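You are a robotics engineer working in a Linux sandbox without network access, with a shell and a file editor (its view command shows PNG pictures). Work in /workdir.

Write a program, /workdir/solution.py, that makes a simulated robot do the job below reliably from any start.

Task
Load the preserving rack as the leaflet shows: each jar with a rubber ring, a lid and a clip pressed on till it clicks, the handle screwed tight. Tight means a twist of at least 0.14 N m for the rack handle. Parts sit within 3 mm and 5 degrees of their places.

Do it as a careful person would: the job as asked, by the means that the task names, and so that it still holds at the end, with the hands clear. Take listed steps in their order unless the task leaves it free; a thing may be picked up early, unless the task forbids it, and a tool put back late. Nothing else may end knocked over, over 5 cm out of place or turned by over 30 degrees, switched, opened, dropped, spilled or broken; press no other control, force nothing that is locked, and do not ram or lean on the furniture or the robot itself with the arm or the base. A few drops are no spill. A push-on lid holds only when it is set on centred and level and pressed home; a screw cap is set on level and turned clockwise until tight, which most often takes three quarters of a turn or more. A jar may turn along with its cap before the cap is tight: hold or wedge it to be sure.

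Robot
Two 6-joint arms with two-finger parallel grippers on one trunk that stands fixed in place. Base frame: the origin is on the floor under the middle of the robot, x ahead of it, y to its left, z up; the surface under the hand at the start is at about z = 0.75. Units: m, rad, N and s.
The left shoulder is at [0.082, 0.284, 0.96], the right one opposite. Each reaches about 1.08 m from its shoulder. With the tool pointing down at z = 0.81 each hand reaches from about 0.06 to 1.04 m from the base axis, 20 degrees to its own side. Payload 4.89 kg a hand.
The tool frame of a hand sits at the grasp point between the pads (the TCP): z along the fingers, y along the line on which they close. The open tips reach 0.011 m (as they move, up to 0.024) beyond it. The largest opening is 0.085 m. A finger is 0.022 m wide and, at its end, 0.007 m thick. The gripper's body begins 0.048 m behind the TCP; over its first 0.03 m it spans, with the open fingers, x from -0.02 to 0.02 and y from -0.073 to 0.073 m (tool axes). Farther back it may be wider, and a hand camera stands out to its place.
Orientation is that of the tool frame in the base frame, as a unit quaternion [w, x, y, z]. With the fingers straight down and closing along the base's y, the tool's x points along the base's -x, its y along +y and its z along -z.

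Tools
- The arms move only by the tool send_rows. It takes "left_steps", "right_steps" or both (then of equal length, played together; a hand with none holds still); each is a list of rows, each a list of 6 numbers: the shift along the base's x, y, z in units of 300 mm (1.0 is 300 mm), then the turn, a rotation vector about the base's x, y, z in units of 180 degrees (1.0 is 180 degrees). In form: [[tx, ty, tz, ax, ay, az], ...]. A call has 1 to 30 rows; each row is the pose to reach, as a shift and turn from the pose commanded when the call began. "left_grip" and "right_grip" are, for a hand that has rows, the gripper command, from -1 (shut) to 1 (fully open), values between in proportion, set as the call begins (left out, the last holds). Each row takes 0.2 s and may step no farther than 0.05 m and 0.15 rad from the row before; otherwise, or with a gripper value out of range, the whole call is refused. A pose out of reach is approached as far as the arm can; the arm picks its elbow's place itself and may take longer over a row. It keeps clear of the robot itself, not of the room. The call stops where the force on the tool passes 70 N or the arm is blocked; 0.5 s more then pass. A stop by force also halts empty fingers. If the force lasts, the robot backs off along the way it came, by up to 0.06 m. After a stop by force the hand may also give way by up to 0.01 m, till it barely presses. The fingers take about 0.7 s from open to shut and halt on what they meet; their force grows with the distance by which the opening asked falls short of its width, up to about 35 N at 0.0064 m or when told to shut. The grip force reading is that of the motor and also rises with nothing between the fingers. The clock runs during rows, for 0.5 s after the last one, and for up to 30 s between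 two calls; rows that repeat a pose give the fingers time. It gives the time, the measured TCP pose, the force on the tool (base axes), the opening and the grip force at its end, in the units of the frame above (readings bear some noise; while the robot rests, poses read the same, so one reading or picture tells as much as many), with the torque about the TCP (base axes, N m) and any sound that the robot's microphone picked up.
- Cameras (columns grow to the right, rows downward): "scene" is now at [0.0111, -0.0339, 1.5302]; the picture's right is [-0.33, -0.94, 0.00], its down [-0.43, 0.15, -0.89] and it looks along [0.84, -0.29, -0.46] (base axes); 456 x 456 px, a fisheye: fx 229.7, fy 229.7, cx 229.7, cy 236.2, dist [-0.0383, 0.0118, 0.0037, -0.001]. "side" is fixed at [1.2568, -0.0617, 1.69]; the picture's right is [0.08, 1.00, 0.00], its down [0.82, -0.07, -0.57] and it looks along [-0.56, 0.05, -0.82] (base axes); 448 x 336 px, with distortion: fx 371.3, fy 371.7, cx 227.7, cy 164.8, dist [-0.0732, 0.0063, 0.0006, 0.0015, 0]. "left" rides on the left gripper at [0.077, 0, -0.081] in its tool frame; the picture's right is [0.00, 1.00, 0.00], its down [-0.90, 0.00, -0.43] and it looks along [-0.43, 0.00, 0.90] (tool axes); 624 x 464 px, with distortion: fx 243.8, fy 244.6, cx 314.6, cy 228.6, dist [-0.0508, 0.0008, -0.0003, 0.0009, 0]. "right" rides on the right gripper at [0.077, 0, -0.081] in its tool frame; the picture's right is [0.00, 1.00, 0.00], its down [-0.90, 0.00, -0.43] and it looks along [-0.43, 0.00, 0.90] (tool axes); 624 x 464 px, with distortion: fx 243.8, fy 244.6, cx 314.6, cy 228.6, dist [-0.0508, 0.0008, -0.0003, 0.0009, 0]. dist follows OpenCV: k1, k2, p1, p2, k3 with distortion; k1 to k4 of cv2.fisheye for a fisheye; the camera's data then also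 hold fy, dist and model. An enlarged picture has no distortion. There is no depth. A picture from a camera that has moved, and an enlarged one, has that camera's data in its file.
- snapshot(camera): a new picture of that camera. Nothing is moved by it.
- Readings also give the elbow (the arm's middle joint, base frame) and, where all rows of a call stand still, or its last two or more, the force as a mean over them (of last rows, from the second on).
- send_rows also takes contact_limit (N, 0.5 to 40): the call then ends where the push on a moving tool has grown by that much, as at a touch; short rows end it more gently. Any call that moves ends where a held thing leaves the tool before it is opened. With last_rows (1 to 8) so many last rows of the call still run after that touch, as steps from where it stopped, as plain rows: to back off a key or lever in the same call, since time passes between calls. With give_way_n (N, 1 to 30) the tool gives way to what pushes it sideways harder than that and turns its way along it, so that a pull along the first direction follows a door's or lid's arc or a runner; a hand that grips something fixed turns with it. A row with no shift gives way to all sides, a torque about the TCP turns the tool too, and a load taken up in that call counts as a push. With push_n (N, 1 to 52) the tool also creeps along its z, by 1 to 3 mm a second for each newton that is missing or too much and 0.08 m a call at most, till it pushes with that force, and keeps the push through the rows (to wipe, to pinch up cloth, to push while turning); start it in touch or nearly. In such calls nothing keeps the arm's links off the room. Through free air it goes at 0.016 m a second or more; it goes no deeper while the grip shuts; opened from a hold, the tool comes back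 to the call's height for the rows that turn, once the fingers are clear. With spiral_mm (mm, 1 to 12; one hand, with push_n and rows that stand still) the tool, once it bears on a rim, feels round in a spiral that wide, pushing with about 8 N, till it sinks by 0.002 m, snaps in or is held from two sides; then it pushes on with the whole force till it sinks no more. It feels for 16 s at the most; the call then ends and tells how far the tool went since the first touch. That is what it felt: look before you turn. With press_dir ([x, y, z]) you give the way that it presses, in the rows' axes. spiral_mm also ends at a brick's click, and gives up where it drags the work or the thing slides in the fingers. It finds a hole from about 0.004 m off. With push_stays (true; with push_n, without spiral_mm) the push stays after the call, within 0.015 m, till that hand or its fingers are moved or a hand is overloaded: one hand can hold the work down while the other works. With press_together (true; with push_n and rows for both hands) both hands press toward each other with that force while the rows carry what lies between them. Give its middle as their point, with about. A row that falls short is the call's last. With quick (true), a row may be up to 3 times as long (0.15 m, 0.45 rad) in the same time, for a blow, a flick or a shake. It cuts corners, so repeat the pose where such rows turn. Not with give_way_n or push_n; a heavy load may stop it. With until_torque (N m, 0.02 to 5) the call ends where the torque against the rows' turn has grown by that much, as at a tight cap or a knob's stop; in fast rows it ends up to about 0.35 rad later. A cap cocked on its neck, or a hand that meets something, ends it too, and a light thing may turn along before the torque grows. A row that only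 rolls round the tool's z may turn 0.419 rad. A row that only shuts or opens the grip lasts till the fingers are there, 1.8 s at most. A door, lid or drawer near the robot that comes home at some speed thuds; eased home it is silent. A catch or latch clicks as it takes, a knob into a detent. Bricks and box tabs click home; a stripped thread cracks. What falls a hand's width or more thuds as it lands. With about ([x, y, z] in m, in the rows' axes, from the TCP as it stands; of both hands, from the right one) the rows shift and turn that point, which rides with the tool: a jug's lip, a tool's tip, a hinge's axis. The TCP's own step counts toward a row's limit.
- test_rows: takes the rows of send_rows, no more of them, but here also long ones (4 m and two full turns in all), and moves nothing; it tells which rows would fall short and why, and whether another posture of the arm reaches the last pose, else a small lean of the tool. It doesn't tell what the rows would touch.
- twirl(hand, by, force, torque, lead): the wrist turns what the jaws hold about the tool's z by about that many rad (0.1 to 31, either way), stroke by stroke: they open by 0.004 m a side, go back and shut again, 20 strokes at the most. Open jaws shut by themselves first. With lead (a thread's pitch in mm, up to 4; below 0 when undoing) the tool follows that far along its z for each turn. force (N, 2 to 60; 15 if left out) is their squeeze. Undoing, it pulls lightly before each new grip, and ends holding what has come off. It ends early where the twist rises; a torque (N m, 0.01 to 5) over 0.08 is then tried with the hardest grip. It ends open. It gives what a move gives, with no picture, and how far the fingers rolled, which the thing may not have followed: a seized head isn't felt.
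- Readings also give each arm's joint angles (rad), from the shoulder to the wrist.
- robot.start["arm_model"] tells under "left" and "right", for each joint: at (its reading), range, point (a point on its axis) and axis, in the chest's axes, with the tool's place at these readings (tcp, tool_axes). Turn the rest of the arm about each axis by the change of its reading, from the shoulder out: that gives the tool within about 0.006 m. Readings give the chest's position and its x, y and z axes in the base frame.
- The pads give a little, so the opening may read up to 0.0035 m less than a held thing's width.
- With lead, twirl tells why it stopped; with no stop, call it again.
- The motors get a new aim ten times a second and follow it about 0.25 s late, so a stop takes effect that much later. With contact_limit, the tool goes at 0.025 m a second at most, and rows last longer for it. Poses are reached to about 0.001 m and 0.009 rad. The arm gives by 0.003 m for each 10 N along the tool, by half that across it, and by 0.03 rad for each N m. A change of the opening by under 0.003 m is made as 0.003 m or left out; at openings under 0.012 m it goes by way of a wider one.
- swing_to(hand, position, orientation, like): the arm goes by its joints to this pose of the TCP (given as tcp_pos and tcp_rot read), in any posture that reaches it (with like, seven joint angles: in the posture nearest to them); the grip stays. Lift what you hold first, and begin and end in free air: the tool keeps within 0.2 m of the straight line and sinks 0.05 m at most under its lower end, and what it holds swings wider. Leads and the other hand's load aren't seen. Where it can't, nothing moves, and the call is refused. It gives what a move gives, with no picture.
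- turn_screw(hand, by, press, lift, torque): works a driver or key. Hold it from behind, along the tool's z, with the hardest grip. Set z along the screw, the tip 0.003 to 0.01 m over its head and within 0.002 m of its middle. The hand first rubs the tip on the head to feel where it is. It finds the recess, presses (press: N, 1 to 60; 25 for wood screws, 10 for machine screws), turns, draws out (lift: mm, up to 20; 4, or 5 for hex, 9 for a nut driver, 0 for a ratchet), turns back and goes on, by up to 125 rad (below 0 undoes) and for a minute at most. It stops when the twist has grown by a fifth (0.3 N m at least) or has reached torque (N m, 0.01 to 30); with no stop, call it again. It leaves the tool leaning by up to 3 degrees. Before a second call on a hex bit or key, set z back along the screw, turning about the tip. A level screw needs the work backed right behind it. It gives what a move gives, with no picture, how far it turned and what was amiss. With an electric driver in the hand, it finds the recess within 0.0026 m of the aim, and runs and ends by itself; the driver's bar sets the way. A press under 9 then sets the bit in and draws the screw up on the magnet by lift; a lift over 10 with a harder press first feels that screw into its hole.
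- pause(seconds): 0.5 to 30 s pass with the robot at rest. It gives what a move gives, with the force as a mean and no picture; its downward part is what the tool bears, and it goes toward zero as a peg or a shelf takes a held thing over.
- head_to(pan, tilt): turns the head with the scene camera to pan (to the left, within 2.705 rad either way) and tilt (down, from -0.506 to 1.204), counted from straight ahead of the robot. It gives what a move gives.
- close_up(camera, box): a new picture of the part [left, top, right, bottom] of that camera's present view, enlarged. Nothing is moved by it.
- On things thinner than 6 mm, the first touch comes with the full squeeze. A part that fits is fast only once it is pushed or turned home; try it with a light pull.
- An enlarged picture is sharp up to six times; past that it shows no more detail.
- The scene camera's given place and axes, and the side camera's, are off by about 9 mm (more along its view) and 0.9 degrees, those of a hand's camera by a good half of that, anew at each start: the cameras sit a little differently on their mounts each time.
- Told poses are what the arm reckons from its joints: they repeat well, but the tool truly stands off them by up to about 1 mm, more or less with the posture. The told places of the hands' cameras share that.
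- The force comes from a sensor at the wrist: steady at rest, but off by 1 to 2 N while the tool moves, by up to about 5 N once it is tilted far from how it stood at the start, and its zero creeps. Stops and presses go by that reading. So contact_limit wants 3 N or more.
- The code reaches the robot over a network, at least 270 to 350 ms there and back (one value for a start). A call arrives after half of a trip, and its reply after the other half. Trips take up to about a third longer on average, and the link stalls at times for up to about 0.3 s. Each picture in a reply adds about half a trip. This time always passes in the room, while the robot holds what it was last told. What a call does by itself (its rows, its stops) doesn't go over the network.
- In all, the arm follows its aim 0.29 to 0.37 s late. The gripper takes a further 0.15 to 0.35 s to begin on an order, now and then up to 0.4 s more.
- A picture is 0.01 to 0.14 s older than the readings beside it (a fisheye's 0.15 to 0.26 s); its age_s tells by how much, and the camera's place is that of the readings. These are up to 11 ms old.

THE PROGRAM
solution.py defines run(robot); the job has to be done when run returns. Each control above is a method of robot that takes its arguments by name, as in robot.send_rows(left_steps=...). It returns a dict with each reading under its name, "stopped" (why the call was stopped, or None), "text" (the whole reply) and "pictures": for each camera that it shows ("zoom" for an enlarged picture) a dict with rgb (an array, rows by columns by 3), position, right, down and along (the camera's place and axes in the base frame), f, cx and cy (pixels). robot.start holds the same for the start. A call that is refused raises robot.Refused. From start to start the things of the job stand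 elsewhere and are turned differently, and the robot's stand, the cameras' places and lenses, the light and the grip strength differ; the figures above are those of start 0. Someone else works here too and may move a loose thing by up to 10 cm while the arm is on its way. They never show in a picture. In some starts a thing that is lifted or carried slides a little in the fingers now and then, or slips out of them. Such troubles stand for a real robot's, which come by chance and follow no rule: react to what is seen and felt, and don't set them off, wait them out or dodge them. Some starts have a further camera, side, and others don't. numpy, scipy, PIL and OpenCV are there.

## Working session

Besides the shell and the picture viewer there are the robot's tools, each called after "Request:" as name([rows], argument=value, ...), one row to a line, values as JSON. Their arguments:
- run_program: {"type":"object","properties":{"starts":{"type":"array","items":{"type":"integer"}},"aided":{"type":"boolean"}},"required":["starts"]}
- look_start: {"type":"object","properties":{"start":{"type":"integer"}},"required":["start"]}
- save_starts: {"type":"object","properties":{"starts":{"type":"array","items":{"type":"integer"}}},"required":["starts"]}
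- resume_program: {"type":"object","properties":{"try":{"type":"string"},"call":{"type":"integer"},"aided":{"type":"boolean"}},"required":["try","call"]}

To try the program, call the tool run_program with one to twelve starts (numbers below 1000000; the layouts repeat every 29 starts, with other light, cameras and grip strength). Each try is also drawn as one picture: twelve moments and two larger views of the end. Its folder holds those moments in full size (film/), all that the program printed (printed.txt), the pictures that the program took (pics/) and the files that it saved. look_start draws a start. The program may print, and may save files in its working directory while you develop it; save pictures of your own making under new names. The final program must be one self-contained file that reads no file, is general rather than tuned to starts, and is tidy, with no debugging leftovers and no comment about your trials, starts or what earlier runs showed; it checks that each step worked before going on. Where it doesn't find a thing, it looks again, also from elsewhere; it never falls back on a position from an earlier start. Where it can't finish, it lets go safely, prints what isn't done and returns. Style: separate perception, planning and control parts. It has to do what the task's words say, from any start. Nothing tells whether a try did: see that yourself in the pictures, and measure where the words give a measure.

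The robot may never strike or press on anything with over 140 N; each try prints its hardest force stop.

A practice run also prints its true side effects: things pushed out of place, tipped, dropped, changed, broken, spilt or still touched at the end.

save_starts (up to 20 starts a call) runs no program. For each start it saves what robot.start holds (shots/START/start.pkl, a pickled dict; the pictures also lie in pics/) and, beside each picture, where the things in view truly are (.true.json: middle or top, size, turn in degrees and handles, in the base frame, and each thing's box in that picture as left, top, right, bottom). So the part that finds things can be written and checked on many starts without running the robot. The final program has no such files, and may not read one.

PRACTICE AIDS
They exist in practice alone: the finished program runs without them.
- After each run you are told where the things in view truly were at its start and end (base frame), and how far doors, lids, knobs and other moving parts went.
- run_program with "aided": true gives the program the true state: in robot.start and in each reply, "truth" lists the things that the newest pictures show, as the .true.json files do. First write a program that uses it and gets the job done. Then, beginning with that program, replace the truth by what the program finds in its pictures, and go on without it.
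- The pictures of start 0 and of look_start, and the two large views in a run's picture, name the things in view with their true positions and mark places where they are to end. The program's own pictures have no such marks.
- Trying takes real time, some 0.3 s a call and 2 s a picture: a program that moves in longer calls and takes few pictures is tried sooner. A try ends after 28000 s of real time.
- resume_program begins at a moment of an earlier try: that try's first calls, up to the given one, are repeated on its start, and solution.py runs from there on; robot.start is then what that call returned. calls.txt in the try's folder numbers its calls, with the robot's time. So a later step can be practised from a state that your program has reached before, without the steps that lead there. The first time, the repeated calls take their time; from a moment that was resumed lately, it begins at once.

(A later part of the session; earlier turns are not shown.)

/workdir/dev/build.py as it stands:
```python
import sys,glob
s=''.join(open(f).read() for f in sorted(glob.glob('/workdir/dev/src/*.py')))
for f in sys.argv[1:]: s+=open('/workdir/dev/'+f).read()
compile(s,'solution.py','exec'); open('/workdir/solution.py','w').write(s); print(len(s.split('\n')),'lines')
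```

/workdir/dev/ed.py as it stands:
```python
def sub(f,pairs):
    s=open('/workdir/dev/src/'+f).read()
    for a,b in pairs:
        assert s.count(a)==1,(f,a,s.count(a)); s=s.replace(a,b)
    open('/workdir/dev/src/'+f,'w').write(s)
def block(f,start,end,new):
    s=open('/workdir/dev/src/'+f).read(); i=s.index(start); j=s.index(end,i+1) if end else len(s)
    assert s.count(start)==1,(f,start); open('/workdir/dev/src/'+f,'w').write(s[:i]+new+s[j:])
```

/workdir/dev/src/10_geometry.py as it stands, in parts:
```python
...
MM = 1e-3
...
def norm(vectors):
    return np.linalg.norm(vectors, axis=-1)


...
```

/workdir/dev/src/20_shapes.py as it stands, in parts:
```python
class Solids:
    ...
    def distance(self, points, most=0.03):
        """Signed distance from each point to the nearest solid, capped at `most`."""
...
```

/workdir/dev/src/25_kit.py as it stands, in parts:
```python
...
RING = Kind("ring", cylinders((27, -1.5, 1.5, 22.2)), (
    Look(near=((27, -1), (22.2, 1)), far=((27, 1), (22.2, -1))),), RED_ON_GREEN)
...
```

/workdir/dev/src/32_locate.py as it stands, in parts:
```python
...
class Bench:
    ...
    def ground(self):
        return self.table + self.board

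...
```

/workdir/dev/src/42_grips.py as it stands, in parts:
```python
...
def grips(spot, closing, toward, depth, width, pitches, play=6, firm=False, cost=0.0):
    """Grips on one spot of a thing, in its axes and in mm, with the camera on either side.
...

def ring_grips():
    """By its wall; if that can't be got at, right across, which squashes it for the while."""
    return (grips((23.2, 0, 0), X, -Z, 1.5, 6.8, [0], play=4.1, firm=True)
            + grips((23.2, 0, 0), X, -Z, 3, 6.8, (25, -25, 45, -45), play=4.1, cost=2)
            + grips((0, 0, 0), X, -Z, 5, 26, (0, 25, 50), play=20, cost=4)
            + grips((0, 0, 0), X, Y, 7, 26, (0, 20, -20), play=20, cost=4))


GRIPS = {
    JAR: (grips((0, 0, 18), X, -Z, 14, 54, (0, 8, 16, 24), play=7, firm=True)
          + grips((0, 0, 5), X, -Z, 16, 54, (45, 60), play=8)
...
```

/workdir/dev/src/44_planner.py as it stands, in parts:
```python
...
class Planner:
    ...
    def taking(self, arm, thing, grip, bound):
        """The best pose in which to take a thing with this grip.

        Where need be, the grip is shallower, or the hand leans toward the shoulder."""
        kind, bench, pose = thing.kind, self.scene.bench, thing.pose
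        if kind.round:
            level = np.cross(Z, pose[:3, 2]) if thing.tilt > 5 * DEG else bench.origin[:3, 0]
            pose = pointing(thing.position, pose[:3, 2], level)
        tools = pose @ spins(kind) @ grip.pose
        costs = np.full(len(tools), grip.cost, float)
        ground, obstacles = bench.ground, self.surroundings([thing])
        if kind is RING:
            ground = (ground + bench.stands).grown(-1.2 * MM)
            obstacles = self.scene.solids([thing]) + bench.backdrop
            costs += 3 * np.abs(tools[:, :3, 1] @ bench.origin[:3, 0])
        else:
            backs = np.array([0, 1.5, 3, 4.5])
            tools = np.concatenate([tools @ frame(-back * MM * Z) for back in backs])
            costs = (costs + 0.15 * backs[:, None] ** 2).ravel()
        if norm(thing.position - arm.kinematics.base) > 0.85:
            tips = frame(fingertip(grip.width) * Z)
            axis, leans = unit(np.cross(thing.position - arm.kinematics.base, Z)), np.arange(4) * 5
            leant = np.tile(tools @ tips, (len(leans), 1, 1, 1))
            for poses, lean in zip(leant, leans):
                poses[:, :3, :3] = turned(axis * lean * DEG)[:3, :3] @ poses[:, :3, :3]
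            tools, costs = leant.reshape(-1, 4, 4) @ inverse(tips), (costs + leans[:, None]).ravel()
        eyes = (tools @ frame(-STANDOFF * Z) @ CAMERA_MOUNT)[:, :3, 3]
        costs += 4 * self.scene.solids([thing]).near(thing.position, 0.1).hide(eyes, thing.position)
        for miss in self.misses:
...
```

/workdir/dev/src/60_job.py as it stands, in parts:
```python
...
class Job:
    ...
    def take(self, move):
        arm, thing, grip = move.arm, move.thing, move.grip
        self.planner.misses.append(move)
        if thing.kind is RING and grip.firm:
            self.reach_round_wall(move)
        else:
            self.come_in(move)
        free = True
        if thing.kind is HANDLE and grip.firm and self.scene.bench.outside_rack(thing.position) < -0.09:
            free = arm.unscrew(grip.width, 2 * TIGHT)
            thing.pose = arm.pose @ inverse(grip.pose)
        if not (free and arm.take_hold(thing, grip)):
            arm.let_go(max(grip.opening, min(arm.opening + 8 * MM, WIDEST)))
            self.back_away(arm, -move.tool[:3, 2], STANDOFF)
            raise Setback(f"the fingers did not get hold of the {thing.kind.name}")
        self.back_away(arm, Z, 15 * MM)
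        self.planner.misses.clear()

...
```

```bash
cd /workdir/dev; export OMP_NUM_THREADS=1; rm -rf ../runs/*/pics; cat > /tmp/e.py <<'EOF'
from ed import *
block('42_grips.py','def ring_grips():','GRIPS = {','''def ring_grips():
    """By its wall, with the pads' ends or corners; failing that across, which squashes it."""
    result = grips((23.2, 0, 0), X, -Z, 1.5, 6.8, [0], play=4.1, firm=True)
    for (pitch, along), sign in itertools.product(((20, 9), (35, 11.5), (50, 15.5)), (1, -1)):
        result += grips((24.6, sign * along, 0), X, -Z, 1.5, 5, [sign * pitch], play=6.5, cost=2)
    return (result + grips((0, 0, 0), X, -Z, 5, 26, (0, 25, 50), play=20, cost=4)
            + grips((0, 0, 0), X, Y, 7, 26, (0, 20, -20), play=20, cost=4))


''')
sub('44_planner.py',[('''        Where need be, the grip is shallower, or the hand leans toward the shoulder."""''','''        Where need be, the grip is shallower, or the hand leans toward the shoulder; but a ring
        that lies flat on the ground is too thin for either."""'''),
('''        if norm(thing.position - arm.kinematics.base) > 0.85:
''','''        flat = bench.ground.distance(thing.position) < 3 * MM
        if norm(thing.position - arm.kinematics.base) > 0.85 and not flat:
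''')])
sub('60_job.py',[('if thing.kind is RING and grip.firm:','if thing.kind is RING and grip.width < 10 * MM:')])
EOF
python3 /tmp/e.py || (cp /tmp/e.py e_tmp.py; python3 e_tmp.py; rm e_tmp.py); sed -n 40,62p src/42_grips.py; cat ed.py; cat src/20_shapes.py; cat mkresume.py x_stop.py
```

```text
    """By its wall, with the pads' ends or corners; failing that across, which squashes it."""
    result = grips((23.2, 0, 0), X, -Z, 1.5, 6.8, [0], play=4.1, firm=True)
    for (pitch, along), sign in itertools.product(((20, 9), (35, 11.5), (50, 15.5)), (1, -1)):
        result += grips((24.6, sign * along, 0), X, -Z, 1.5, 5, [sign * pitch], play=6.5, cost=2)
    return (result + grips((0, 0, 0), X, -Z, 5, 26, (0, 25, 50), play=20, cost=4)
            + grips((0, 0, 0), X, Y, 7, 26, (0, 20, -20), play=20, cost=4))


GRIPS = {
    JAR: (grips((0, 0, 18), X, -Z, 14, 54, (0, 8, 16, 24), play=7, firm=True)
          + grips((0, 0, 5), X, -Z, 16, 54, (45, 60), play=8)
          + grips((0, 0, 0), X, Y, 12, 54, (0, 20, -20), play=8)),
    RING: ring_grips(),
    LID: (grips((0, 0, 0), X, -Z, 4, 54, [0], firm=True)
          + grips((0, 3, 0), X, -Z, 4, 54, (7, 14, 21), firm=True)
          + grips((0, 6, 0), X, -Z, 4, 54, (30, 40))
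          + grips((0, 0, 0), X, -Z, 6, 54, [55], cost=1)
          + grips((0, 0, 0), X, Y, 7, 54, (0, 20, -20), cost=1)),
    CLIP: clip_grips(),
    HANDLE: (grips((0, 0, 0), X, -Z, 10, 28, [0], play=7, firm=True)
             + grips((0, 0, -4), X, -Z, 11, 28, (30, 45, 60), play=7)
             + grips((0, 0, 0), X, Y, 11, 28, (0, 20, -20), play=7))}
# Round the shoulder of a jar, to centre what lies on it.
def sub(f,pairs):
    s=open('/workdir/dev/src/'+f).read()
    for a,b in pairs:
        assert s.count(a)==1,(f,a,s.count(a)); s=s.replace(a,b)
    open('/workdir/dev/src/'+f,'w').write(s)
def block(f,start,end,new):
    s=open('/workdir/dev/src/'+f).read(); i=s.index(start); j=s.index(end,i+1) if end else len(s)
    assert s.count(start)==1,(f,start); open('/workdir/dev/src/'+f,'w').write(s[:i]+new+s[j:])


class Solids:
    """A set of boxes and of cylinders round their own z, which may have a bore."""

    def __init__(self, poses=(), halves=(), bores=()):
        self.poses = np.reshape(poses, (-1, 4, 4))
        self.halves = np.reshape(halves, (-1, 3))
        self.bores = np.array(bores, float)     # radius; negative if solid, NaN for a box
        self.round = ~np.isnan(self.bores)

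    def __add__(self, other):
        return Solids(np.r_[self.poses, other.poses], np.r_[self.halves, other.halves],
                      np.r_[self.bores, other.bores])

    def at(self, pose):
        return Solids(pose @ self.poses, self.halves, self.bores)

    def grown(self, margin):
        return Solids(self.poses, self.halves + margin, self.bores - margin)

    def near(self, point, distance):
        keep = norm(self.poses[:, :3, 3] - point) < distance + norm(self.halves)
        return Solids(self.poses[keep], self.halves[keep], self.bores[keep])

    def _local(self, points):
        return (points - self.poses[:, None, :3, 3]) @ self.poses[:, :3, :3]

    def distance(self, points, most=0.03):
        """Signed distance from each point to the nearest solid, capped at `most`."""
        flat = points.reshape(-1, 3)
        result = np.full(len(flat), most)
        low, high = flat.min(0) - most, flat.max(0) + most
        middles, spans = self.poses[:, :3, 3], dot(np.abs(self.poses[:, :3, :3]), self.halves[:, None])
        near = np.all((middles - spans < high) & (middles + spans > low), axis=1)
        for pose, half, bore in zip(self.poses[near], self.halves[near], self.bores[near]):
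            local = np.abs((flat - pose[:3, 3]) @ pose[:3, :3])
            out = local - half
            if not np.isnan(bore):
                radial = np.hypot(local[:, 0], local[:, 1])
                out[:, 0], out[:, 1] = np.maximum(radial - half[0], bore - radial), -1
            inside = np.minimum(np.maximum(np.maximum(out[:, 0], out[:, 1]), out[:, 2]), 0)
            out = np.maximum(out, 0)
            result = np.minimum(result, np.sqrt(np.einsum("ij,ij->i", out, out)) + inside)
        return result.reshape(points.shape[:-1])

    def hide(self, points, eye):
        """Whether a solid lies between each point and the eye."""
        start = self._local(points)
        way = self._local(eye[None]) - start + 1e-12
        ends = np.stack([-self.halves[:, None] - start, self.halves[:, None] - start]) / way
        enter, leave = ends.min(0).max(-1), ends.max(0).min(-1)
        a, b = dot(way[..., :2], way[..., :2]), dot(way[..., :2], start[..., :2])
        c = dot(start[..., :2], start[..., :2])
        root = np.sqrt(np.maximum(b * b - a * (c - self.halves[:, :1] ** 2), 0))
        enter = np.where(self.round[:, None], np.maximum(enter, (-b - root) / a), enter)
        leave = np.where(self.round[:, None], np.minimum(leave, (-b + root) / a), leave)
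        shares = np.stack([np.maximum(enter, 0), np.minimum(leave, 1)])
        in_bore = np.sqrt(np.abs((a * shares + 2 * b) * shares + c)).max(0) < self.bores[:, None]
        return np.any((shares[1] > shares[0]) & ~in_bore, axis=0)

    def surface(self, step):
        """Points all over the solids' surfaces, about a step apart."""
        result = []
        for pose, half, is_round in zip(self.poses, self.halves, self.round):
            if is_round:
                heights = np.linspace(-half[2], half[2], int(2 * half[2] / step) + 2)
                count = max(8, int(2 * np.pi * half[0] / step))
                points = np.concatenate([circle(half[0], z, count)[:, :3] for z in heights])
            else:
                points = grid(*[np.linspace(-h, h, int(2 * h / step) + 2) for h in half])
                points = points[np.any(np.abs(points) > half - 1e-9, axis=1)]
            result.append(carry(pose, points))
        return np.concatenate(result)


def box(x, y, z):
    """The box between the two limits given for each axis."""
    limits = np.array([x, y, z], float)
    return Solids(frame(limits.mean(1)), np.ptp(limits, axis=1) / 2, [np.nan])


def cylinder(radius, low, high, bore=-1.0):
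    return Solids(frame((0, 0, (low + high) / 2)), (radius, radius, (high - low) / 2), [bore])


def union(solids):
    return sum(solids, Solids())


def circle(radius, height, count=72):
    """Edge samples round the z axis: each row holds a point and the tangent there."""
    turn = np.arange(count) * 2 * np.pi / count
    c, s = np.cos(turn), np.sin(turn)
    return np.column_stack([radius * c, radius * s, height + 0 * c, -s, c, 0 * c])


def segment(start, end, step=1.5 * MM):
    """Edge samples along a straight line."""
    start, end = np.array(start, float), np.array(end, float)
    count = max(1, round(norm(end - start) / step))
    points = start + (np.arange(count)[:, None] + 0.5) / count * (end - start)
    return np.column_stack([points, np.tile(unit(end - start), (count, 1))])


def carry_edges(pose, edges):
    return np.column_stack([carry(pose, edges[:, :3]), edges[:, 3:] @ pose[:3, :3].T])
"mkresume.py RUN PIC: x_resume.py restores the state as it was before that picture"
exec(open('/workdir/dev/rp.py').read())
import base64
P=[p for p in load(sys.argv[1]) if p['i']<=int(sys.argv[2])]; p=P[-1]; L=lambda a:np.asarray(a).tolist()
S=dict(mount={q['hand']:L(q['mount']) for q in P},white={q['hand']:L(q['white']) for q in P},hand=p['hand'],things=[(t[0],L(t[1]),float(t[2])) for t in p['things']],rack=L(p['rack'][1]),
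       stands=[L(a) for a in p['stands'][:2]],placed=p['placed'],origin=L(p['origin']) if p.get('origin') is not None else None)
open('/workdir/dev/x_resume.py','w').write(f'''
S={S!r}
def DEV(job):
    K={{k.name:k for k in PARTS}}; sc=job.scene; sc.rack=Thing(RACK,np.array(S['rack']),1); sc.bench=Bench(sc.rack)
    if S['origin']: sc.bench.origin=np.array(S['origin'])
    sc.things=[Thing(K[n],np.array(T),s) for n,T,s in S['things']]; sc.bench.stands=Solids(*S['stands'],np.full(len(S['stands'][0]),np.nan))
    for pl,i in zip(sc.places,S['placed']): pl.thing=None if i is None else sc.things[i]
    for h,a in job.arms.items(): a.camera.mount=np.array(S['mount'][h]); a.camera.white=np.array(S['white'][h])
    job.busy=job.arms[S['hand']]; Job.calibrate=lambda *a:None
    if 'PRE' in globals(): PRE(job)
    job.do(); job.finish()
''')

_adv=Job.advance
def adv(s,p):
    if p.kind is globals().get('STOP',LID): raise Abort
    _adv(s,p)
Job.advance=advTraceback (most recent call last):
  File "/tmp/e.py", line 1, in <module>
    from ed import *
ModuleNotFoundError: No module named 'ed'
```

```bash
cd /workdir/dev; cat src/30_view.py src/32_locate.py
```

```text
# ======================================================================================
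# Perception
# ======================================================================================
TABLE_TOP = 0.750
FEWEST_SAMPLES = 12


class View:
    """An enlarged picture of a hand camera, with the camera's corrected pose."""

    def __init__(self, picture, mount=CAMERA_MOUNT, cover=Solids()):
        told = pointing(picture["position"], picture["along"], picture["right"])
        self.tool = told @ inverse(CAMERA_MOUNT)
        self.pose = self.tool @ mount
        self.eye = self.pose[:3, 3]
        self.cover = cover.at(self.tool)
        self.focal, self.centre = picture["f"], np.array([picture["cx"], picture["cy"]])
        rgb = cv2.GaussianBlur(np.asarray(picture["rgb"], np.float32), (0, 0), 0.8)
        self.log = np.log(rgb + 12)
        self.size = np.array(rgb.shape[1::-1])
        self.target = self.on_level(self.size / 2, TABLE_TOP)
        self._fields = {}

    def behind(self, solids):
        """The same view, with these solids hiding what is behind them."""
        view = copy.copy(self)
        view.cover = self.cover + solids
        return view

    def project(self, points):
        local = (points - self.eye) @ self.pose[:3, :3]
        return local[..., :2] / np.maximum(local[..., 2:], 0.01) * self.focal + self.centre

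    def project_edges(self, points, tangents):
        """The pixels of edge samples, and the edges' normals in the picture."""
        pixels = self.project(points)
        along = unit(self.project(points + tangents * 1e-4) - pixels)
        return pixels, along[..., ::-1] * (-1, 1)

    def on_level(self, pixels, height):
        """Where the rays through these pixels meet a level plane."""
        flat = (np.asarray(pixels, float) - self.centre) / self.focal
        rays = np.concatenate([flat, np.ones_like(flat[..., :1])], -1) @ self.pose[:3, :3].T
        return self.eye + rays * (height - self.eye[2]) / np.minimum(rays[..., 2:], -0.05)

    def shows(self, points, border=4):
        pixels = self.project(points)
        return np.all((pixels > border) & (pixels < self.size - 1 - border), axis=-1)

    def pixel_size(self, point):
        return max((point - self.eye) @ self.pose[:3, 2], 0.01) / self.focal

    def edge_field(self, kind, grain, point):
        """Edge directions as doubled angles, in cells of about `grain` metres at the point.

        Returns the field and a cell's size in pixels."""
        cell = 2 ** (max(0, round(2 * np.log2(grain / self.pixel_size(point)))) / 2)
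        key = kind.contrast.tobytes(), cell
        if key not in self._fields:
            image = cv2.resize(cv2.transform(self.log, kind.contrast), None, fx=1 / cell,
                               fy=1 / cell, interpolation=cv2.INTER_AREA)
            gx, gy = (np.atleast_3d(cv2.Sobel(image, cv2.CV_32F, 1 - k, k)) / 8 for k in (0, 1))
            xx, yy, xy = dot(gx, gx), dot(gy, gy), dot(gx, gy)
            doubled = np.dstack([xx - yy, 2 * xy]) / (xx + yy + 0.025 ** 2)[..., None]
            self._fields[key] = cv2.GaussianBlur(doubled, (0, 0), 1.0)
        return self._fields[key], cell


def sample(image, pixels, border=cv2.BORDER_REPLICATE):
    """The image's values at a 2-d array of pixel positions."""
    return cv2.remap(image, pixels.astype(np.float32), None, cv2.INTER_LINEAR, borderMode=border)


def doubled(normals):
    x, y = normals[..., 0], normals[..., 1]
    return np.stack([x * x - y * y, 2 * x * y], -1)


def facing_edges(kind, pose, view):
    """The edge samples on the camera's side of a thing, in the thing's own axes."""
    eye = carry(inverse(pose), view.eye[None])[0]
    return kind.looks[-1 if angle(eye, Z) > 66 * DEG else 0].seen_from(eye)


def outline(kind, pose, view, every=1):
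    """Those of them that this view should show."""
    edges = facing_edges(kind, pose, view)[::every]
    points = carry(pose, edges[:, :3])
    return edges[view.shows(points) & ~view.cover.hide(points, view.eye)]


def agreement(kind, poses, edges, view, grain):
    """For each pose and sample, how well an edge of the picture lies along it, and its normal."""
    image, cell = view.edge_field(kind, grain, poses[0, :3, 3])
    tangents = edges[:, 3:] @ np.swapaxes(poses[:, :3, :3], 1, 2)
    pixels, normals = view.project_edges(carry(poses, edges[:, :3]), tangents)
    seen = sample(image, (pixels + 0.5) / cell - 0.5, cv2.BORDER_CONSTANT)
    return dot(seen, doubled(normals)), normals


def rate(kind, pose, view, grain=0.3 * MM):
    """How well the picture bears out the thing. It takes edges that run in all directions."""
    edges = outline(kind, pose, view)
    if len(edges) < FEWEST_SAMPLES:
        return 0.0
    (support,), (normals,) = agreement(kind, pose[None], edges, view, grain)
    weights = (normals @ circle(1, 0, 16)[:8, :2].T) ** 2
    weakest = np.min(support @ weights / weights.sum(0))
    shown = len(edges) / len(facing_edges(kind, pose, view))
    return (support.mean() + 2 * weakest) / 3 * min(1, shown / 0.5)


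def scan(kind, poses, view, radius, grain=1.0 * MM):
    """Slides each pose across the picture by up to `radius`; gives them best first."""
    image, cell = view.edge_field(kind, grain, poses[0][:3, 3])
    reach = int(radius / view.pixel_size(poses[0][:3, 3]) / cell) + 1
    windows = np.lib.stride_tricks.sliding_window_view(
        np.pad(image, ((reach, reach + 1), (reach, reach + 1), (0, 0))), (2 * reach + 1,) * 2, (0, 1))
    results = []
    for pose in poses:
        edges = carry_edges(pose, outline(kind, pose, view, every=2))
        if len(edges) < FEWEST_SAMPLES:
            continue
        pixels, normals = view.project_edges(edges[:, :3], edges[:, 3:])
        column, row = np.rint((pixels + 0.5) / cell - 0.5).astype(int).T
        scores = np.tensordot(doubled(normals).astype(np.float32), windows[row, column], 2)
        slide = (np.array(np.unravel_index(scores.argmax(), scores.shape))[::-1] - reach) * cell
        place = view.on_level(view.project(pose[:3, 3]) + slide, pose[2, 3])
        results.append(Thing(kind, shifted(pose, place - pose[:3, 3]), scores.max() / len(edges)))
    return sorted(results, key=lambda thing: -thing.score)


def freedom(shifts=(), turns=()):
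    """Ways in which a pose may change, each as large as is likely: rows of shift and turn."""
    return np.array([[*way, 0, 0, 0] for way in shifts] + [[0, 0, 0, *way] for way in turns])


def search(kind, pose, view, ways, grain, ground=None, rounds=7, count=240):
    """Cross-entropy search for the pose whose edges agree best with the picture.

    With `ground` given, the thing has to rest on it."""
    edges = outline(kind, pose, view, every=2)
    if len(edges) < FEWEST_SAMPLES:
        return pose
    if ground is not None:
        underside = kind.points[np.argsort(ground.distance(carry(pose, kind.points)))[:160:2]]
    random = np.random.default_rng(0)
    mean, spread = np.zeros(len(ways)), np.eye(len(ways))
    for _ in range(rounds):
        tries = random.multivariate_normal(mean, spread, count)
        changes = tries @ ways
        poses = shifted(np.tile(pose, (count, 1, 1)), changes[:, :3])
        poses[:, :3, :3] = Rotation.from_rotvec(changes[:, 3:]).as_matrix() @ pose[:3, :3]
        scores = agreement(kind, poses, edges, view, grain)[0].mean(-1) - 0.002 * dot(tries, tries)
        if ground is not None:
            scores -= unrest(ground, carry(poses, underside))
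        best = tries[np.argsort(-scores)[:count // 10]]
        mean, spread = best.mean(0), 0.25 * spread + 0.75 * np.cov(best.T)
    change = mean @ ways
    return nudged(pose, change[:3], change[3:])


def unrest(ground, points):
    """The penalty for a thing with these surface points if it floats or is sunk."""
    return 0.02 * np.maximum(np.abs(ground.distance(points).min(-1)) / MM - 1, 0)


def edge_gaps(kind, view, pixels, normals, reach):
    """How many pixels along its normal each sample is from an edge, and whether it has one."""
    steps = np.arange(-reach - 1.5, reach + 1.6, 0.5)
    across = pixels[:, None] + steps[:, None] * normals[:, None]
    along = 1.5 * normals[:, None, ::-1] * (-1, 1)
    profile = sum(sample(view.log, across + k * along) for k in (-1, 0, 1)) / 3 @ kind.contrast.T
    slope = norm(profile[:, 2:] - profile[:, :-2])
    before, here, after = slope[:, :-2], slope[:, 1:-1], slope[:, 2:]
    peaks = (here >= before) & (here > after) & (here > 0.015)
    merit = peaks * np.sqrt(here) * np.exp(-0.5 * (steps[2:-2] / (0.6 * reach)) ** 2)
    best = np.arange(len(pixels)), merit.argmax(1)
    bend = np.minimum(before[best] - 2 * here[best] + after[best], -1e-9)
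    return steps[2:-2][best[1]] + 0.25 * (before[best] - after[best]) / bend, merit[best] > 0


def fit(kind, pose, views, ways, reaches=(1.2 * MM, 0.8 * MM, 0.5 * MM, 0.4 * MM)):
    """Draws the thing's edges onto the nearest edges in the pictures, by least squares."""
    total = np.zeros(len(ways))
    for reach in reaches:
        slopes, gaps = [np.zeros((0, len(ways)))], [np.zeros(0)]
        for view in views:
            edges = carry_edges(pose, outline(kind, pose, view))
            if len(edges) < FEWEST_SAMPLES:
                continue
            points, size = edges[:, :3], view.pixel_size(pose[:3, 3])
            pixels, normals = view.project_edges(points, edges[:, 3:])
            window = max(2.0, reach / size)
            gap, found = edge_gaps(kind, view, pixels, normals, window)
            motion = ways[:, None, :3] + np.cross(ways[:, None, 3:], points - pose[:3, 3])
            slope = dot(view.project(points + 1e-3 * motion) - pixels, normals).T * 1e3
            slopes.append(slope[found] * 4 / window)
            gaps.append(gap[found] * 4 / window)
        slopes, gaps, step = np.concatenate(slopes), np.concatenate(gaps), np.zeros(len(ways))
        for _ in range(8):
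            weighted = slopes.T * 0.2 / (1 + (gaps - slopes @ step) ** 2)
            step = np.linalg.solve(weighted @ slopes + np.eye(len(ways)), weighted @ gaps - total)
        total += step
        change = step @ ways
        pose = nudged(pose, change[:3], change[3:])
    return pose


def calibrate(views):
    """Where the camera truly sits on its hand, from pictures of the open fingers.

    The first view shows both fingers. Returns the mount and how well the fingers fit."""
    tool = views[0].tool
    axes = tool[:3, :3].T
    depths = [shifted(tool, views[0].pose[:3, 2] * depth) for depth in np.arange(-20, 21, 1.5) * MM]
    results = []
    for guess in scan(OPEN_FINGERS, depths, views[0], 16 * MM, 0.5 * MM)[:5]:
        pose = search(OPEN_FINGERS, guess.pose, views[0],
                      freedom(axes * 1.5 * MM, axes * 0.7 * DEG), 0.4 * MM)
        pose = fit(OPEN_FINGERS, pose, views, freedom(axes * 5 * MM, axes * 2 * DEG),
                   np.array([0.8, 0.6, 0.4, 0.3, 0.2, 0.2]) * MM)
        results.append((inverse(pose) @ views[0].pose, rate(OPEN_FINGERS, pose, views[0], 0.1 * MM)))
    return max(results, key=lambda result: result[1])


BOARD_THICKNESS = 12 * MM
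RACK_THICKNESS = 5 * MM
RACK_TOP = TABLE_TOP + BOARD_THICKNESS + RACK_THICKNESS
RACK_RADIUS = 0.1
RAIL_HEIGHT = 7 * MM
PERCHES = np.array([5, 30, 55, 80, 95]) * MM            # heights of what juts from the board
WORKSPACE = np.array([(0.36, -0.72), (1.12, 0.52)])
STANDS = {RING: boxes(((-42, 42), (-14, 14), (0, 7))),
          HANDLE: boxes(((-20, 20), (-20, 20), (0, 20)))}
# The scores from which a match is worth a closer look, and from which it is believed.
LEAST_GLIMPSE = {JAR: 0.38, LID: 0.45, RING: 0.45, CLIP: 0.3, HANDLE: 0.4}
LEAST_SCORE = {JAR: 0.36, LID: 0.52, RING: 0.45, CLIP: 0.37, HANDLE: 0.35, RACK: 0.5}
LEVEL_WAYS = freedom([X * 2 * MM, Y * 2 * MM], [Z * 5 * DEG])


class Bench:
    """The table, the board with the rack's plate on it, and the leaflet behind the board."""

    def __init__(self, rack):
        self.rack = rack
        self.origin = shifted(rack.pose, -RACK_THICKNESS * Z)       # of the board
        self.board_top = self.origin[2, 3]
        self.table_top = self.board_top - BOARD_THICKNESS
        self.table = box((-1, 3), (-2, 2), (self.table_top - 0.1, self.table_top))
        self.stands = Solids()      # of the rings and the handle
        self.leaflet = self.origin @ frame((BOARD_SIDES[0, 1] + 0.02, 0, -BOARD_THICKNESS))
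        self.backdrop = (box((0, 0.1), (-0.22, 0.24), (0, 0.31)).at(turned(Y * 25 * DEG))
                         + box((0.13, 0.23), (-1, 1), (0, 0.4))).at(self.leaflet)

    @property
    def board(self):
        plate = cylinder(RACK_RADIUS, -0.1, 0).at(self.rack.pose)
        return box(*BOARD_SIDES, (-0.1, 0)).at(self.origin) + plate

    @property
    def ground(self):
        return self.table + self.board

    def add_stand(self, thing):
        place = [*thing.position[:2], self.board_top]
        self.stands += STANDS[thing.kind].at(shifted(self.origin, place - self.origin[:3, 3]))

    def inside_board(self, points):
        """How far inside the board's outline each point lies; negative outside."""
        flat = ((points - self.origin[:3, 3]) @ self.origin[:3, :3])[..., :2]
        return np.minimum(flat - BOARD_SIDES[:, 0], BOARD_SIDES[:, 1] - flat).min(-1)

    def outside_rack(self, points):
        """How far outside the rack's outline each point lies; negative inside."""
        return norm((points - self.rack.position)[..., :2]) - RACK_RADIUS

    def before_leaflet(self, points):
        x, y, _ = carry(inverse(self.leaflet), points).T
        return x < np.where(np.abs(y) > 0.24, 0.1, 0.005)

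    def level(self, points):
        """The height of the table or the board at each point."""
        return np.where(self.inside_board(points) > 0, self.board_top, self.table_top)

    def white(self, view):
        """The board's colour in this view, from its palest places; None if little of it shows."""
        points = carry(self.origin, grid(*[np.arange(*side, 0.01) for side in BOARD_SIDES], [0]))
        points = points[view.shows(points) & ~view.cover.hide(points, view.eye)]
        if len(points) < 100:
            return None
        colours = sample(view.log, view.project(points)[None])[0]
        return np.median(colours[colours[:, 2] >= np.percentile(colours[:, 2], 70)], axis=0)


def tipped(tilt, count):
    """Postures of a round thing with this tilt in degrees, toward all sides."""
    return [turned(way[:3] * tilt * DEG) for way in circle(1, 0, count)]


@functools.cache
def level_postures(kind):
    """The ways in which a thing stands or lies on a level surface."""
    if kind is CLIP:
        headings = [turned(Z * turn * DEG) for turn in range(0, 360, 10)]
        return headings[:18] + [heading @ turned(X * 90 * DEG) for heading in headings]
    return [np.eye(4)] + {JAR: tipped(90, 36), HANDLE: tipped(87.4, 72)}.get(kind, [])


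@functools.cache
def leaning_postures(kind):
    """The ways in which a thing leans on a low edge."""
    if kind is CLIP:
        return [lying @ turned(way * 24 * DEG)
                for lying in level_postures(CLIP)[18:] for way in (X, -X, Z, -Z)]
    if kind is HANDLE:
        return tipped(80, 72) + tipped(95, 72)
    return tipped(15, 8) + tipped(75, 24) + tipped(105, 24) if kind is JAR else tipped(20, 8)


def set_down(kind, postures, view, spot, height):
    """These postures on the line of sight to the spot, with their lowest points at that height."""
    poses = np.array(postures)
    rises = -carry(poses, kind.points)[..., 2].min(-1, keepdims=True)
    return shifted(poses, view.on_level(view.project(spot), height + rises))


@functools.cache
def any_postures(kind):
    """The ways in which a thing may be caught among others."""
    postures = level_postures(kind) + leaning_postures(kind)
    if kind in (RING, LID):
        return postures + tipped(36, 12) + tipped(54, 16) + tipped(72, 20) + tipped(90, 20)
    if kind is CLIP:
        return postures + [upright @ turned(way * 35 * DEG)
                           for upright in postures[:18:2] for way in (X, -X, Y, -Y)]
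    return postures + tipped(30, 16) + tipped(45, 24) + tipped(60, 32)


def perched(kind, view, spot, bench, heights=PERCHES):
    """Poses on the line of sight to the spot in which a thing may rest on or against the rack."""
    poses = np.concatenate([set_down(kind, any_postures(kind), view, spot, bench.board_top + height)
                            for height in heights])
    return poses[bench.outside_rack(poses[:, :3, 3]) < 0.6 * kind.radius]


def free_ways(kind, pose, view, across, deep, turn):
    """All the ways a thing can move, but for a round thing's spin."""
    sight = pointing(0 * Z, pose[:3, 3] - view.eye, view.pose[:3, 0])[:3, :3].T
    axes = pose[:3, :3].T[:2 if kind.round else 3]
    return freedom(sight * [[across], [across], [deep]], axes * turn)


def refine(kind, pose, view, ways):
    """The thing fitted to the picture, moving only in these ways."""
    pose = search(kind, pose, view, ways, 0.7 * MM, rounds=5, count=40 * len(ways))
    pose = fit(kind, pose, [view], ways)
    return Thing(kind, pose, rate(kind, pose, view))


def would_topple(ground, points):
    """Whether a thing with these surface points bears on the ground on one side only."""
    gaps = ground.distance(points)
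    feet = (points - points.mean(0))[gaps < gaps.min() + 2.5 * MM, :2]
    return (feet @ unit(feet.mean(0))).min() > 5 * MM


def refine_freely(kind, pose, view, ground=None):
    """The thing fitted to the picture in any posture; resting on the ground, if given."""
    for grain, size in ((1.0 * MM, 1), (0.5 * MM, 0.5)):
        ways = free_ways(kind, pose, view, 1.5 * MM, 6 * MM, 8 * DEG) * size
        pose = search(kind, pose, view, ways, grain, ground)
    deep = 4 * MM if ground is None else 0.3 * MM
    pose = fit(kind, pose, [view], free_ways(kind, pose, view, 2 * MM, deep, 4 * DEG))
    points, penalty = carry(pose, kind.points), 0.08
    if ground is not None and not would_topple(ground, points):
        penalty = min(0.02 + unrest(ground, points), 0.3)
    return Thing(kind, pose, rate(kind, pose, view) - penalty)


def best_of(things):
    return max((thing for thing in things if thing), key=lambda thing: thing.score, default=None)


def glimpse(kind, view, spot, bench, on_rack):
    """A quick score for there being a thing of this kind near the spot."""
    postures = level_postures(kind) + leaning_postures(kind)[::3]
    guesses = set_down(kind, postures, view, spot, bench.level(spot))
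    if on_rack:
        guesses = np.r_[guesses, perched(kind, view, spot, bench, PERCHES[::3])]
    return max((rate(kind, guess.pose, view, 1 * MM)
                for guess in scan(kind, guesses, view, 0.028)[:5]), default=0)


def match_level(kind, view, spot, radius, bench):
    """Matches near the spot for a thing that rests on the table, the board or the rails."""
    inside, span = bench.inside_board(spot), radius + kind.radius
    heights = [bench.board_top] * int(inside > -span) + [bench.table_top] * int(inside < span)
    if kind is RING and inside > 0:
        heights.append(bench.board_top + RAIL_HEIGHT)
    guesses = []
    for height in heights:
        poses = set_down(kind, level_postures(kind), view, spot, height)
        guesses += [guess for guess in scan(kind, poses, view, radius)[:4] if guess.score > 0.15 and (
            bench.inside_board(guess.position) > -9 * MM if height > bench.table_top
            else bench.inside_board(carry(guess.pose, kind.points)).max() < 6 * MM)]
    matches = [refine(kind, guess.pose, view, LEVEL_WAYS[:2 if kind.round and guess.tilt < DEG else 3])
               for guess in sorted(guesses, key=lambda thing: -thing.score)[:3]]
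    if kind is JAR and matches and best_of(matches).tilt > 45 * DEG:
        both_ways = [nudged(best_of(matches).pose, 0 * Z, Z * turn) for turn in (0, np.pi)]
        matches += [refine(kind, guess.pose, view, LEVEL_WAYS)
                    for guess in scan(kind, both_ways, view, 0.015)]
    return matches


def match_leaning(kind, view, spot, radius, bench, clutter):
    """Matches near the spot for a thing that leans on the board's edge or on other things."""
    poses = perched(kind, view, spot, bench)
    if abs(bench.inside_board(spot)) < radius + kind.radius:
        poses = np.r_[poses, set_down(kind, leaning_postures(kind), view, spot, bench.table_top)]
    if not len(poses) and clutter.distance(spot, 1) < kind.radius:
        poses = set_down(kind, any_postures(kind), view, spot, bench.level(spot))
    if not len(poses):
        return []
    guesses = [guess for guess in scan(kind, poses, view, radius)[:12] if guess.score > 0.15]
    for guess in guesses:
        guess.score -= min(unrest(bench.board + clutter, carry(guess.pose, kind.points)), 0.3) / 2
    return [refine_freely(kind, guess.pose, view, bench.ground + clutter)
            for guess in sorted(guesses, key=lambda thing: -thing.score)[:4]]


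def locate(kind, view, spot, radius, bench, clutter):
    """The best match near this spot for a thing at rest, or None."""
    view = view.behind(clutter)
    return best_of(match_level(kind, view, spot, radius, bench)
                   + match_leaning(kind, view, spot, radius, bench, clutter))


def hint(kind, view, white):
    """A rough map of where in the picture things of this kind may be."""
    red, green, blue = np.moveaxis(view.log - np.float32(white), -1, 0)
    if kind is CLIP:
        corners = cv2.cornerMinEigenVal(green, int(0.008 / view.pixel_size(view.target)) + 2)
        return np.minimum(np.sqrt(np.maximum(corners, 0)) * 25, 1)
    if kind is JAR:
        likely = (green < -0.45) & (blue - green > -0.15) & (blue - red < 0.12) & (green > -2.4)
    elif kind is LID:
        likely = (green - red > 0.07) & (green - blue > 0)
    elif kind is RACK:
        likely = blue - red > 0.4
    else:
        likely = (red - green > (0.6 if kind is RING else 0.42)) & (blue - green < -0.15)
    return likely.astype(np.float32)


def has_colour(thing, view, white):
    """Whether the picture has the thing's colour within its outline.

    Steel has none, and a very good match is believed in spite of glare."""
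    if thing.kind is CLIP or thing.score > LEAST_SCORE[thing.kind] + 0.22:
        return True
    inner = thing.kind.points * {RING: 0.92, LID: 0.5, JAR: 0.4, HANDLE: 0.1}[thing.kind]
    pixels = view.project(carry(thing.pose, inner))
    return sample(hint(thing.kind, view, white), pixels[None]).mean() > 0.3


def candidates(kind, view, white, bench=None):
    """Spots in the open where a thing of this kind may be, the likeliest first."""
    pixels = grid(np.arange(0, view.size[1], 4), np.arange(0, view.size[0], 4))[:, ::-1] + 1.5
    height = TABLE_TOP + {JAR: 0.055, HANDLE: 0.08}.get(kind, 0.017)
    spots = view.on_level(pixels, height)
    allowed = np.all((spots[:, :2] > WORKSPACE[0]) & (spots[:, :2] < WORKSPACE[1]), axis=1)
    allowed &= ~view.cover.grown(3 * MM).hide(view.on_level(pixels, height - 0.017), view.eye)
    if bench is not None:
        allowed &= bench.before_leaflet(spots)
    shape = -(-view.size[::-1] // 4)
    likely = cv2.resize(hint(kind, view, white), tuple(shape[::-1]), interpolation=cv2.INTER_AREA)
    blur = (0.04 if kind is RACK else 0.013) / (4 * view.pixel_size(view.target))
    likely = cv2.GaussianBlur(likely * allowed.reshape(shape), (0, 0), blur).ravel()
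    found = []
    while likely.max() > 0.08 and len(found) < 24:
        found.append(spots[likely.argmax()])
        likely[norm(spots - found[-1]) < (0.12 if kind is RACK else 0.036)] = 0
    return found


def find_rack(view, about, load=Solids()):
    """The rack, turned within 45 degrees of this pose, or None. `load` is what it carries."""
    look = RACK.looks[0]
    loaded = replace(RACK, looks=(replace(look, opaque=look.opaque + load.at(inverse(about))),))
    results = []
    for spot in candidates(RACK, view, np.zeros(3))[:3]:
        for radius in (0.06, 0.02):
            guesses = [nudged(about, (spot - about[:3, 3]) * (1, 1, 0), Z * turn * DEG)
                       for turn in range(-42, 45, 6)]
            best = scan(loaded, guesses, view, radius, 2 * MM)[:1]
            spot = best[0].position if best else spot
        results += [refine(loaded, guess.pose, view, LEVEL_WAYS) for guess in best]
    return best_of(replace(rack, kind=RACK) for rack in results if rack.score > LEAST_SCORE[RACK])
```

```bash
cd /workdir/dev; export OMP_NUM_THREADS=1; grep -n "flat" src/44_planner.py; python3 mkresume.py 022_start42 79; python3 build.py debug.py x_resume.py x_stop.py; cat debug.py
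```

```text
82:        for index in np.flatnonzero(feasible)[np.argsort(costs[feasible])]:
99:        that lies flat on the ground is too thin for either."""
115:        flat = bench.ground.distance(thing.position) < 3 * MM
116:        if norm(thing.position - arm.kinematics.base) > 0.85 and not flat:
2289 lines


# ---------------------------------------------------------------- development logging
import pickle, time, traceback, builtins
np.set_printoptions(suppress=True, precision=1, linewidth=200)
D = dict(pic=0, truth=[], looks=[], t=0, job=None, n=0, w0=time.time(), setbacks=0)
class Abort(BaseException): pass
MAXPICS, MAXSET = 330, 14
def log(*a):
    with open('log.txt', 'a') as f: builtins.print(f"{D['t']:6.1f}", *a, file=f)
def print(*a):
    log('!!', *a); builtins.print(*a); D['setbacks'] += 1
    if D['setbacks'] > MAXSET: raise Abort
def pz(T):
    return f"({T[0,3]*1e3:.1f},{T[1,3]*1e3:.1f},{T[2,3]*1e3:.1f}) t{angle(T[:3,2],Z)/DEG:.0f}"
def tz(T):
    return f"({T[0,3]*1e3:.1f},{T[1,3]*1e3:.1f},{T[2,3]*1e3:.1f}) t{angle(T[:3,2],-Z)/DEG:.0f} y{np.arctan2(T[1,0],T[0,0])/DEG:.0f}"
NAMES = dict(jar='plum jar', ring='rubber ring', lid='glass lid', clip='spring clip')
def err(kind, T):
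    c = [t for t in D['truth'] if t['name'] == NAMES.get(kind.name)]
    if not c: return ''
    t = min(c, key=lambda t: norm(t['centre'] - T[:3, 3]))
    return f"err{(T[:3,3]-t['centre'])*1e3} tt{t['tilt']}"
SHIM = {'arm_model': {'left': {'point': [[0.06, 0.42, 0.0]]}, 'right': {'point': [[0.06, -0.42, 0.0]]}}, 'chest position': [0.0, 0.0001, 0.96]}
class Spy:
    def __init__(s, r):
        s.r = r; s.start = r.start; s.Refused = r.Refused; s.n = 0
        if 'left' not in (r.start.get('pictures') or {}) or 'arm_model' not in r.start:
            s.start = dict(SHIM, **r.pause(seconds=0.5))
            s.start['pictures'] = {h: r.snapshot(camera=h)['pictures'][h] for h in ('left', 'right')}
    def __getattr__(s, name):
        def call(**k):
            r = getattr(s.r, name)(**k); s.n += 1; D['t'] = r.get('time', D['t']); D['n'] = s.n
            if r.get('pictures'):
                D['pic'] += 1; T = r.get('truth') or []; D['truth'] = T['things'] if isinstance(T, dict) else T
            odd = [x[:110] for x in r['text'].split('\n') if x.startswith(('heard', 'stopped', 'fingers'))]
            h = 'left' if 'left_steps' in k or k.get('hand') == 'left' else 'right'
            if name == 'twirl': odd += [x[:200] for x in r['text'].split('\n') if 'roll' in x or 'torque asked' in x]
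            if name != 'close_up' and (odd or 'push_n' in k):
                log('    #', s.n, name, k.get('push_n', ''), 'WARY' if k.get('contact_limit') == BUMP else '', np.array(r[h+'_tcp_pos'])*1e3, 'F', r[h+'_wrist_force'], 'w', r[h+'_gripper_width'], *odd)
            return r
        return call
def wrap(cls, name, after, before=None):
    f = getattr(cls, name)
    def g(self, *a, **k):
        b = before(self, *a) if before else None
        t0 = time.process_time(); r = f(self, *a, **k); D['cpu'] = time.process_time() - t0
        after(self, r, b, *a); return r
    setattr(cls, name, g)
_enlarge = Camera.enlarge
def enlarge(self, limits):
    if D['pic'] > MAXPICS: raise Abort
    p = _enlarge(self, limits); q = dict(p); q['jpg'] = cv2.imencode('.jpg', q.pop('rgb'), [cv2.IMWRITE_JPEG_QUALITY, 96, cv2.IMWRITE_JPEG_SAMPLING_FACTOR, cv2.IMWRITE_JPEG_SAMPLING_FACTOR_444])[1]
    sc = D['job'].scene; st = lambda t: t and (t.kind.name, t.pose.copy(), t.score)
    q.update(i=D['pic'], hand=self.arm.side, mount=self.mount, white=self.white, opening=self.arm.opening, tcp=self.arm.pose, limits=list(limits), truth=D['truth'], tag=D.get('tag'),
             things=[st(t) for t in sc.things], rack=st(sc.rack), stands=sc.bench and (sc.bench.stands.poses, sc.bench.stands.halves, sc.bench.stands.bores),
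             placed=[sc.things.index(p.thing) if p.thing else None for p in sc.places], subject=D.get('subject'), origin=sc.bench and sc.bench.origin)
    with open('pics.pkl', 'ab') as f: pickle.dump(q, f)
    return p
Camera.enlarge = enlarge
def tag(name):
    def b(self, x=None, *a):
        sc = D['job'].scene; D['tag'] = name
        D['subject'] = sc.things.index(x) if isinstance(x, Thing) and x in sc.things else sc.places.index(x) if isinstance(x, Place) else ([k.name for k in a[0]], a[1], a[2]) if name == 'survey' else None
        return x.pose.copy() if isinstance(x, Thing) else sc.landmark(x).pose.copy() if isinstance(x, Place) else len(sc.things)
    return b
mv = lambda a, b: f"d{difference(a,b)[0]*1e3} r{norm(difference(a,b)[1])/DEG:.1f}"
wrap(Camera, 'calibrate', lambda s, r, b: log('calib', s.arm.side, r, mv(CAMERA_MOUNT, s.mount)), tag('calib'))
wrap(Camera, 'survey', lambda s, r, b, sc, *z: log(f"survey p{D['pic']} cpu{D['cpu']:.0f}", z[1:], *[f"\n          {t.kind.name} {pz(t.pose)} s{t.score:.2f}" for t in sc.things[b:]]), tag('survey'))
wrap(Camera, 'find_again', lambda s, r, b, t, sc: log(f"  again p{D['pic']}", r, t.kind.name, pz(t.pose), f's{t.score:.2f}', mv(b, t.pose), err(t.kind, t.pose)), tag('again'))
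wrap(Camera, 'find_held', lambda s, r, b, t: log(f"  held p{D['pic']}", r, f's{t.score:.2f}', mv(b, t.pose), err(t.kind, t.pose)), tag('held'))
wrap(Camera, 'find_landmark', lambda s, r, b, p, sc: log(f"  mark p{D['pic']}", r, mv(b, sc.landmark(p).pose), err(sc.landmark(p).kind, sc.landmark(p).pose)), tag('mark'))
wrap(Camera, 'find_seated', lambda s, r, b, p, sc: log(f"  seated p{D['pic']}", r and (f's{r.score:.2f} d{(r.position-sc.seat(p)[:3,3])*1e3} t{r.tilt/DEG:.1f} '+err(r.kind, r.pose))), tag('seated'))
wrap(Job, 'aim', lambda s, m, b, ts, p: log(f"MOVE {p.name} #{D['n']} wall{time.time()-D['w0']:.0f}", m.arm.side, 'grip', GRIPS[p.kind].index(m.grip), tz(m.tool), 'to', 'place' if m.goal.place else 'aside'+pz(m.goal.poses[0]), f'c{m.cost:.1f}'))
wrap(Job, 'feel_way', lambda s, r, b, arm, tool, *a: log(f'  feel {tz(tool)} short {r*1e3:.1f}', f'{norm(arm.force-arm.free_force):.1f}N', 'off', (arm.pose[:2,3]-tool[:2,3])*1e3))
wrap(Arm, 'take_hold', lambda s, r, b, t, g: log('  hold', r, f'{s.opening*1e3:.1f}'))
wrap(Arm, 'feel_round', lambda s, r, b, *a: log(f'  SPIRAL {r} #{D["n"]} moved', (s.pose[:3,3]-b)*1e3), lambda s, *a: s.pose[:3,3].copy())
def _wr(s, sc):
    D['tag'] = 'watch'; D['subject'] = None; return sc.rack.pose.copy()
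wrap(Camera, 'watch_rack', lambda s, r, b, sc: log(f"  watch p{D['pic']}", mv(b, sc.rack.pose)), _wr)
wrap(Job, 'settle', lambda s, r, b, t, p: log('  settled', p.name), lambda s, t, p: log(f"SETTLE {p.name} #{D['n']}", pz(t.pose)))
wrap(Arm, 'squeeze', lambda s, r, b, *a: log('  squeezed'))
def run(robot):
    job = D['job'] = Job(Spy(robot))
    try:
        DEV(job)
    except Abort: log('ABORT'); builtins.print('ABORT')
    except Exception:
        log(traceback.format_exc()); builtins.print(traceback.format_exc()[-300:])
    builtins.print('missing', [p.name for p in job.scene.places if not p.thing], 'cpu', round(time.process_time()), 'wall', round(time.time()-D['w0']), 'pics', D['pic'], 'calls', D['n'])
def DEV(job):
    job.do(); job.finish()
```

Request:
resume_program(try="022_start42", call=223, aided=true)

```text
start 42: the program ran to its end; ended at 914 s after 126 calls; force stops 0; side effects: none; picture: runs/025_start42/film.png
truly, at the start (base frame, m): plum jar middle [0.581, -0.038, 0.792], turned -51.0 degrees; rubber ring middle [0.675, -0.25, 0.77], turned -90.0 degrees; glass lid middle [0.649, -0.323, 0.768], turned -163.0 degrees; plum jar middle [0.755, 0.085, 0.804], turned -90.0 degrees; rubber ring middle [0.755, -0.25, 0.77], turned -90.0 degrees; glass lid middle [0.793, -0.337, 0.768], turned 45.0 degrees; plum jar middle [0.835, 0.085, 0.804], turned -90.0 degrees; rubber ring middle [0.835, -0.25, 0.77], turned -90.0 degrees; glass lid middle [0.802, -0.426, 0.767], turned 162.0 degrees; plum jar middle [0.915, 0.085, 0.804], turned -90.0 degrees; rubber ring middle [0.915, -0.25, 0.77], turned -90.0 degrees; glass lid middle [0.918, -0.359, 0.768], turned 98.0 degrees; spring clip middle [0.591, -0.137, 0.757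], turned -112.0 degrees; spring clip middle [0.926, 0.243, 0.769], turned 2.0 degrees; spring clip middle [0.786, 0.188, 0.769], turned 51.0 degrees; spring clip middle [0.845, 0.241, 0.769], turned -80.0 degrees
truly, at the end (base frame, m): plum jar middle [0.877, -0.033, 0.809], turned -52.0 degrees; rubber ring middle [0.784, -0.034, 0.843], turned 121.0 degrees; glass lid middle [0.649, -0.323, 0.768], turned -163.0 degrees; plum jar middle [0.876, -0.125, 0.809], turned -91.0 degrees; rubber ring middle [0.876, -0.033, 0.843], turned -150.0 degrees; glass lid middle [0.793, -0.337, 0.768], turned 45.0 degrees; plum jar middle [0.785, -0.034, 0.809], turned -91.0 degrees; rubber ring middle [0.956, -0.089, 0.763], turned -180.0 degrees; glass lid middle [0.802, -0.426, 0.767], turned 162.0 degrees; plum jar middle [0.785, -0.126, 0.809], turned -90.0 degrees; rubber ring middle [0.875, -0.125, 0.843], turned -13.0 degrees; glass lid middle [0.918, -0.359, 0.768], turned 98.0 degrees; spring clip middle [0.595, -0.138, 0.757], turned -113.0 degrees; spring clip middle [0.926, 0.243, 0.769], turned 2.0 degrees; spring clip middle [0.786, 0.188, 0.769], turned 51.0 degrees; spring clip middle [0.845, 0.241, 0.769], turned -80.0 degrees
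ring 4: the fingers can't get at a ring
ring 4: the fingers can't get at a ring
ring 4: no ring is in sight
ring 4: the fingers can't get at a ring
ring 4: the fingers can't get at a ring
ring 4: no ring is in sight
ring 4: the fingers can't get at a ring
ring 4: the fingers can't get at a ring
ring 4: no ring is in sight
ABORT
missing ['ring 4', 'lid 1', 'lid 2', 'lid 3', 'lid 4', 'clip 1', 'clip 2', 'clip 3', 'clip 4', 'handle'] cpu 31 wall 305 pics 48 calls 123
```

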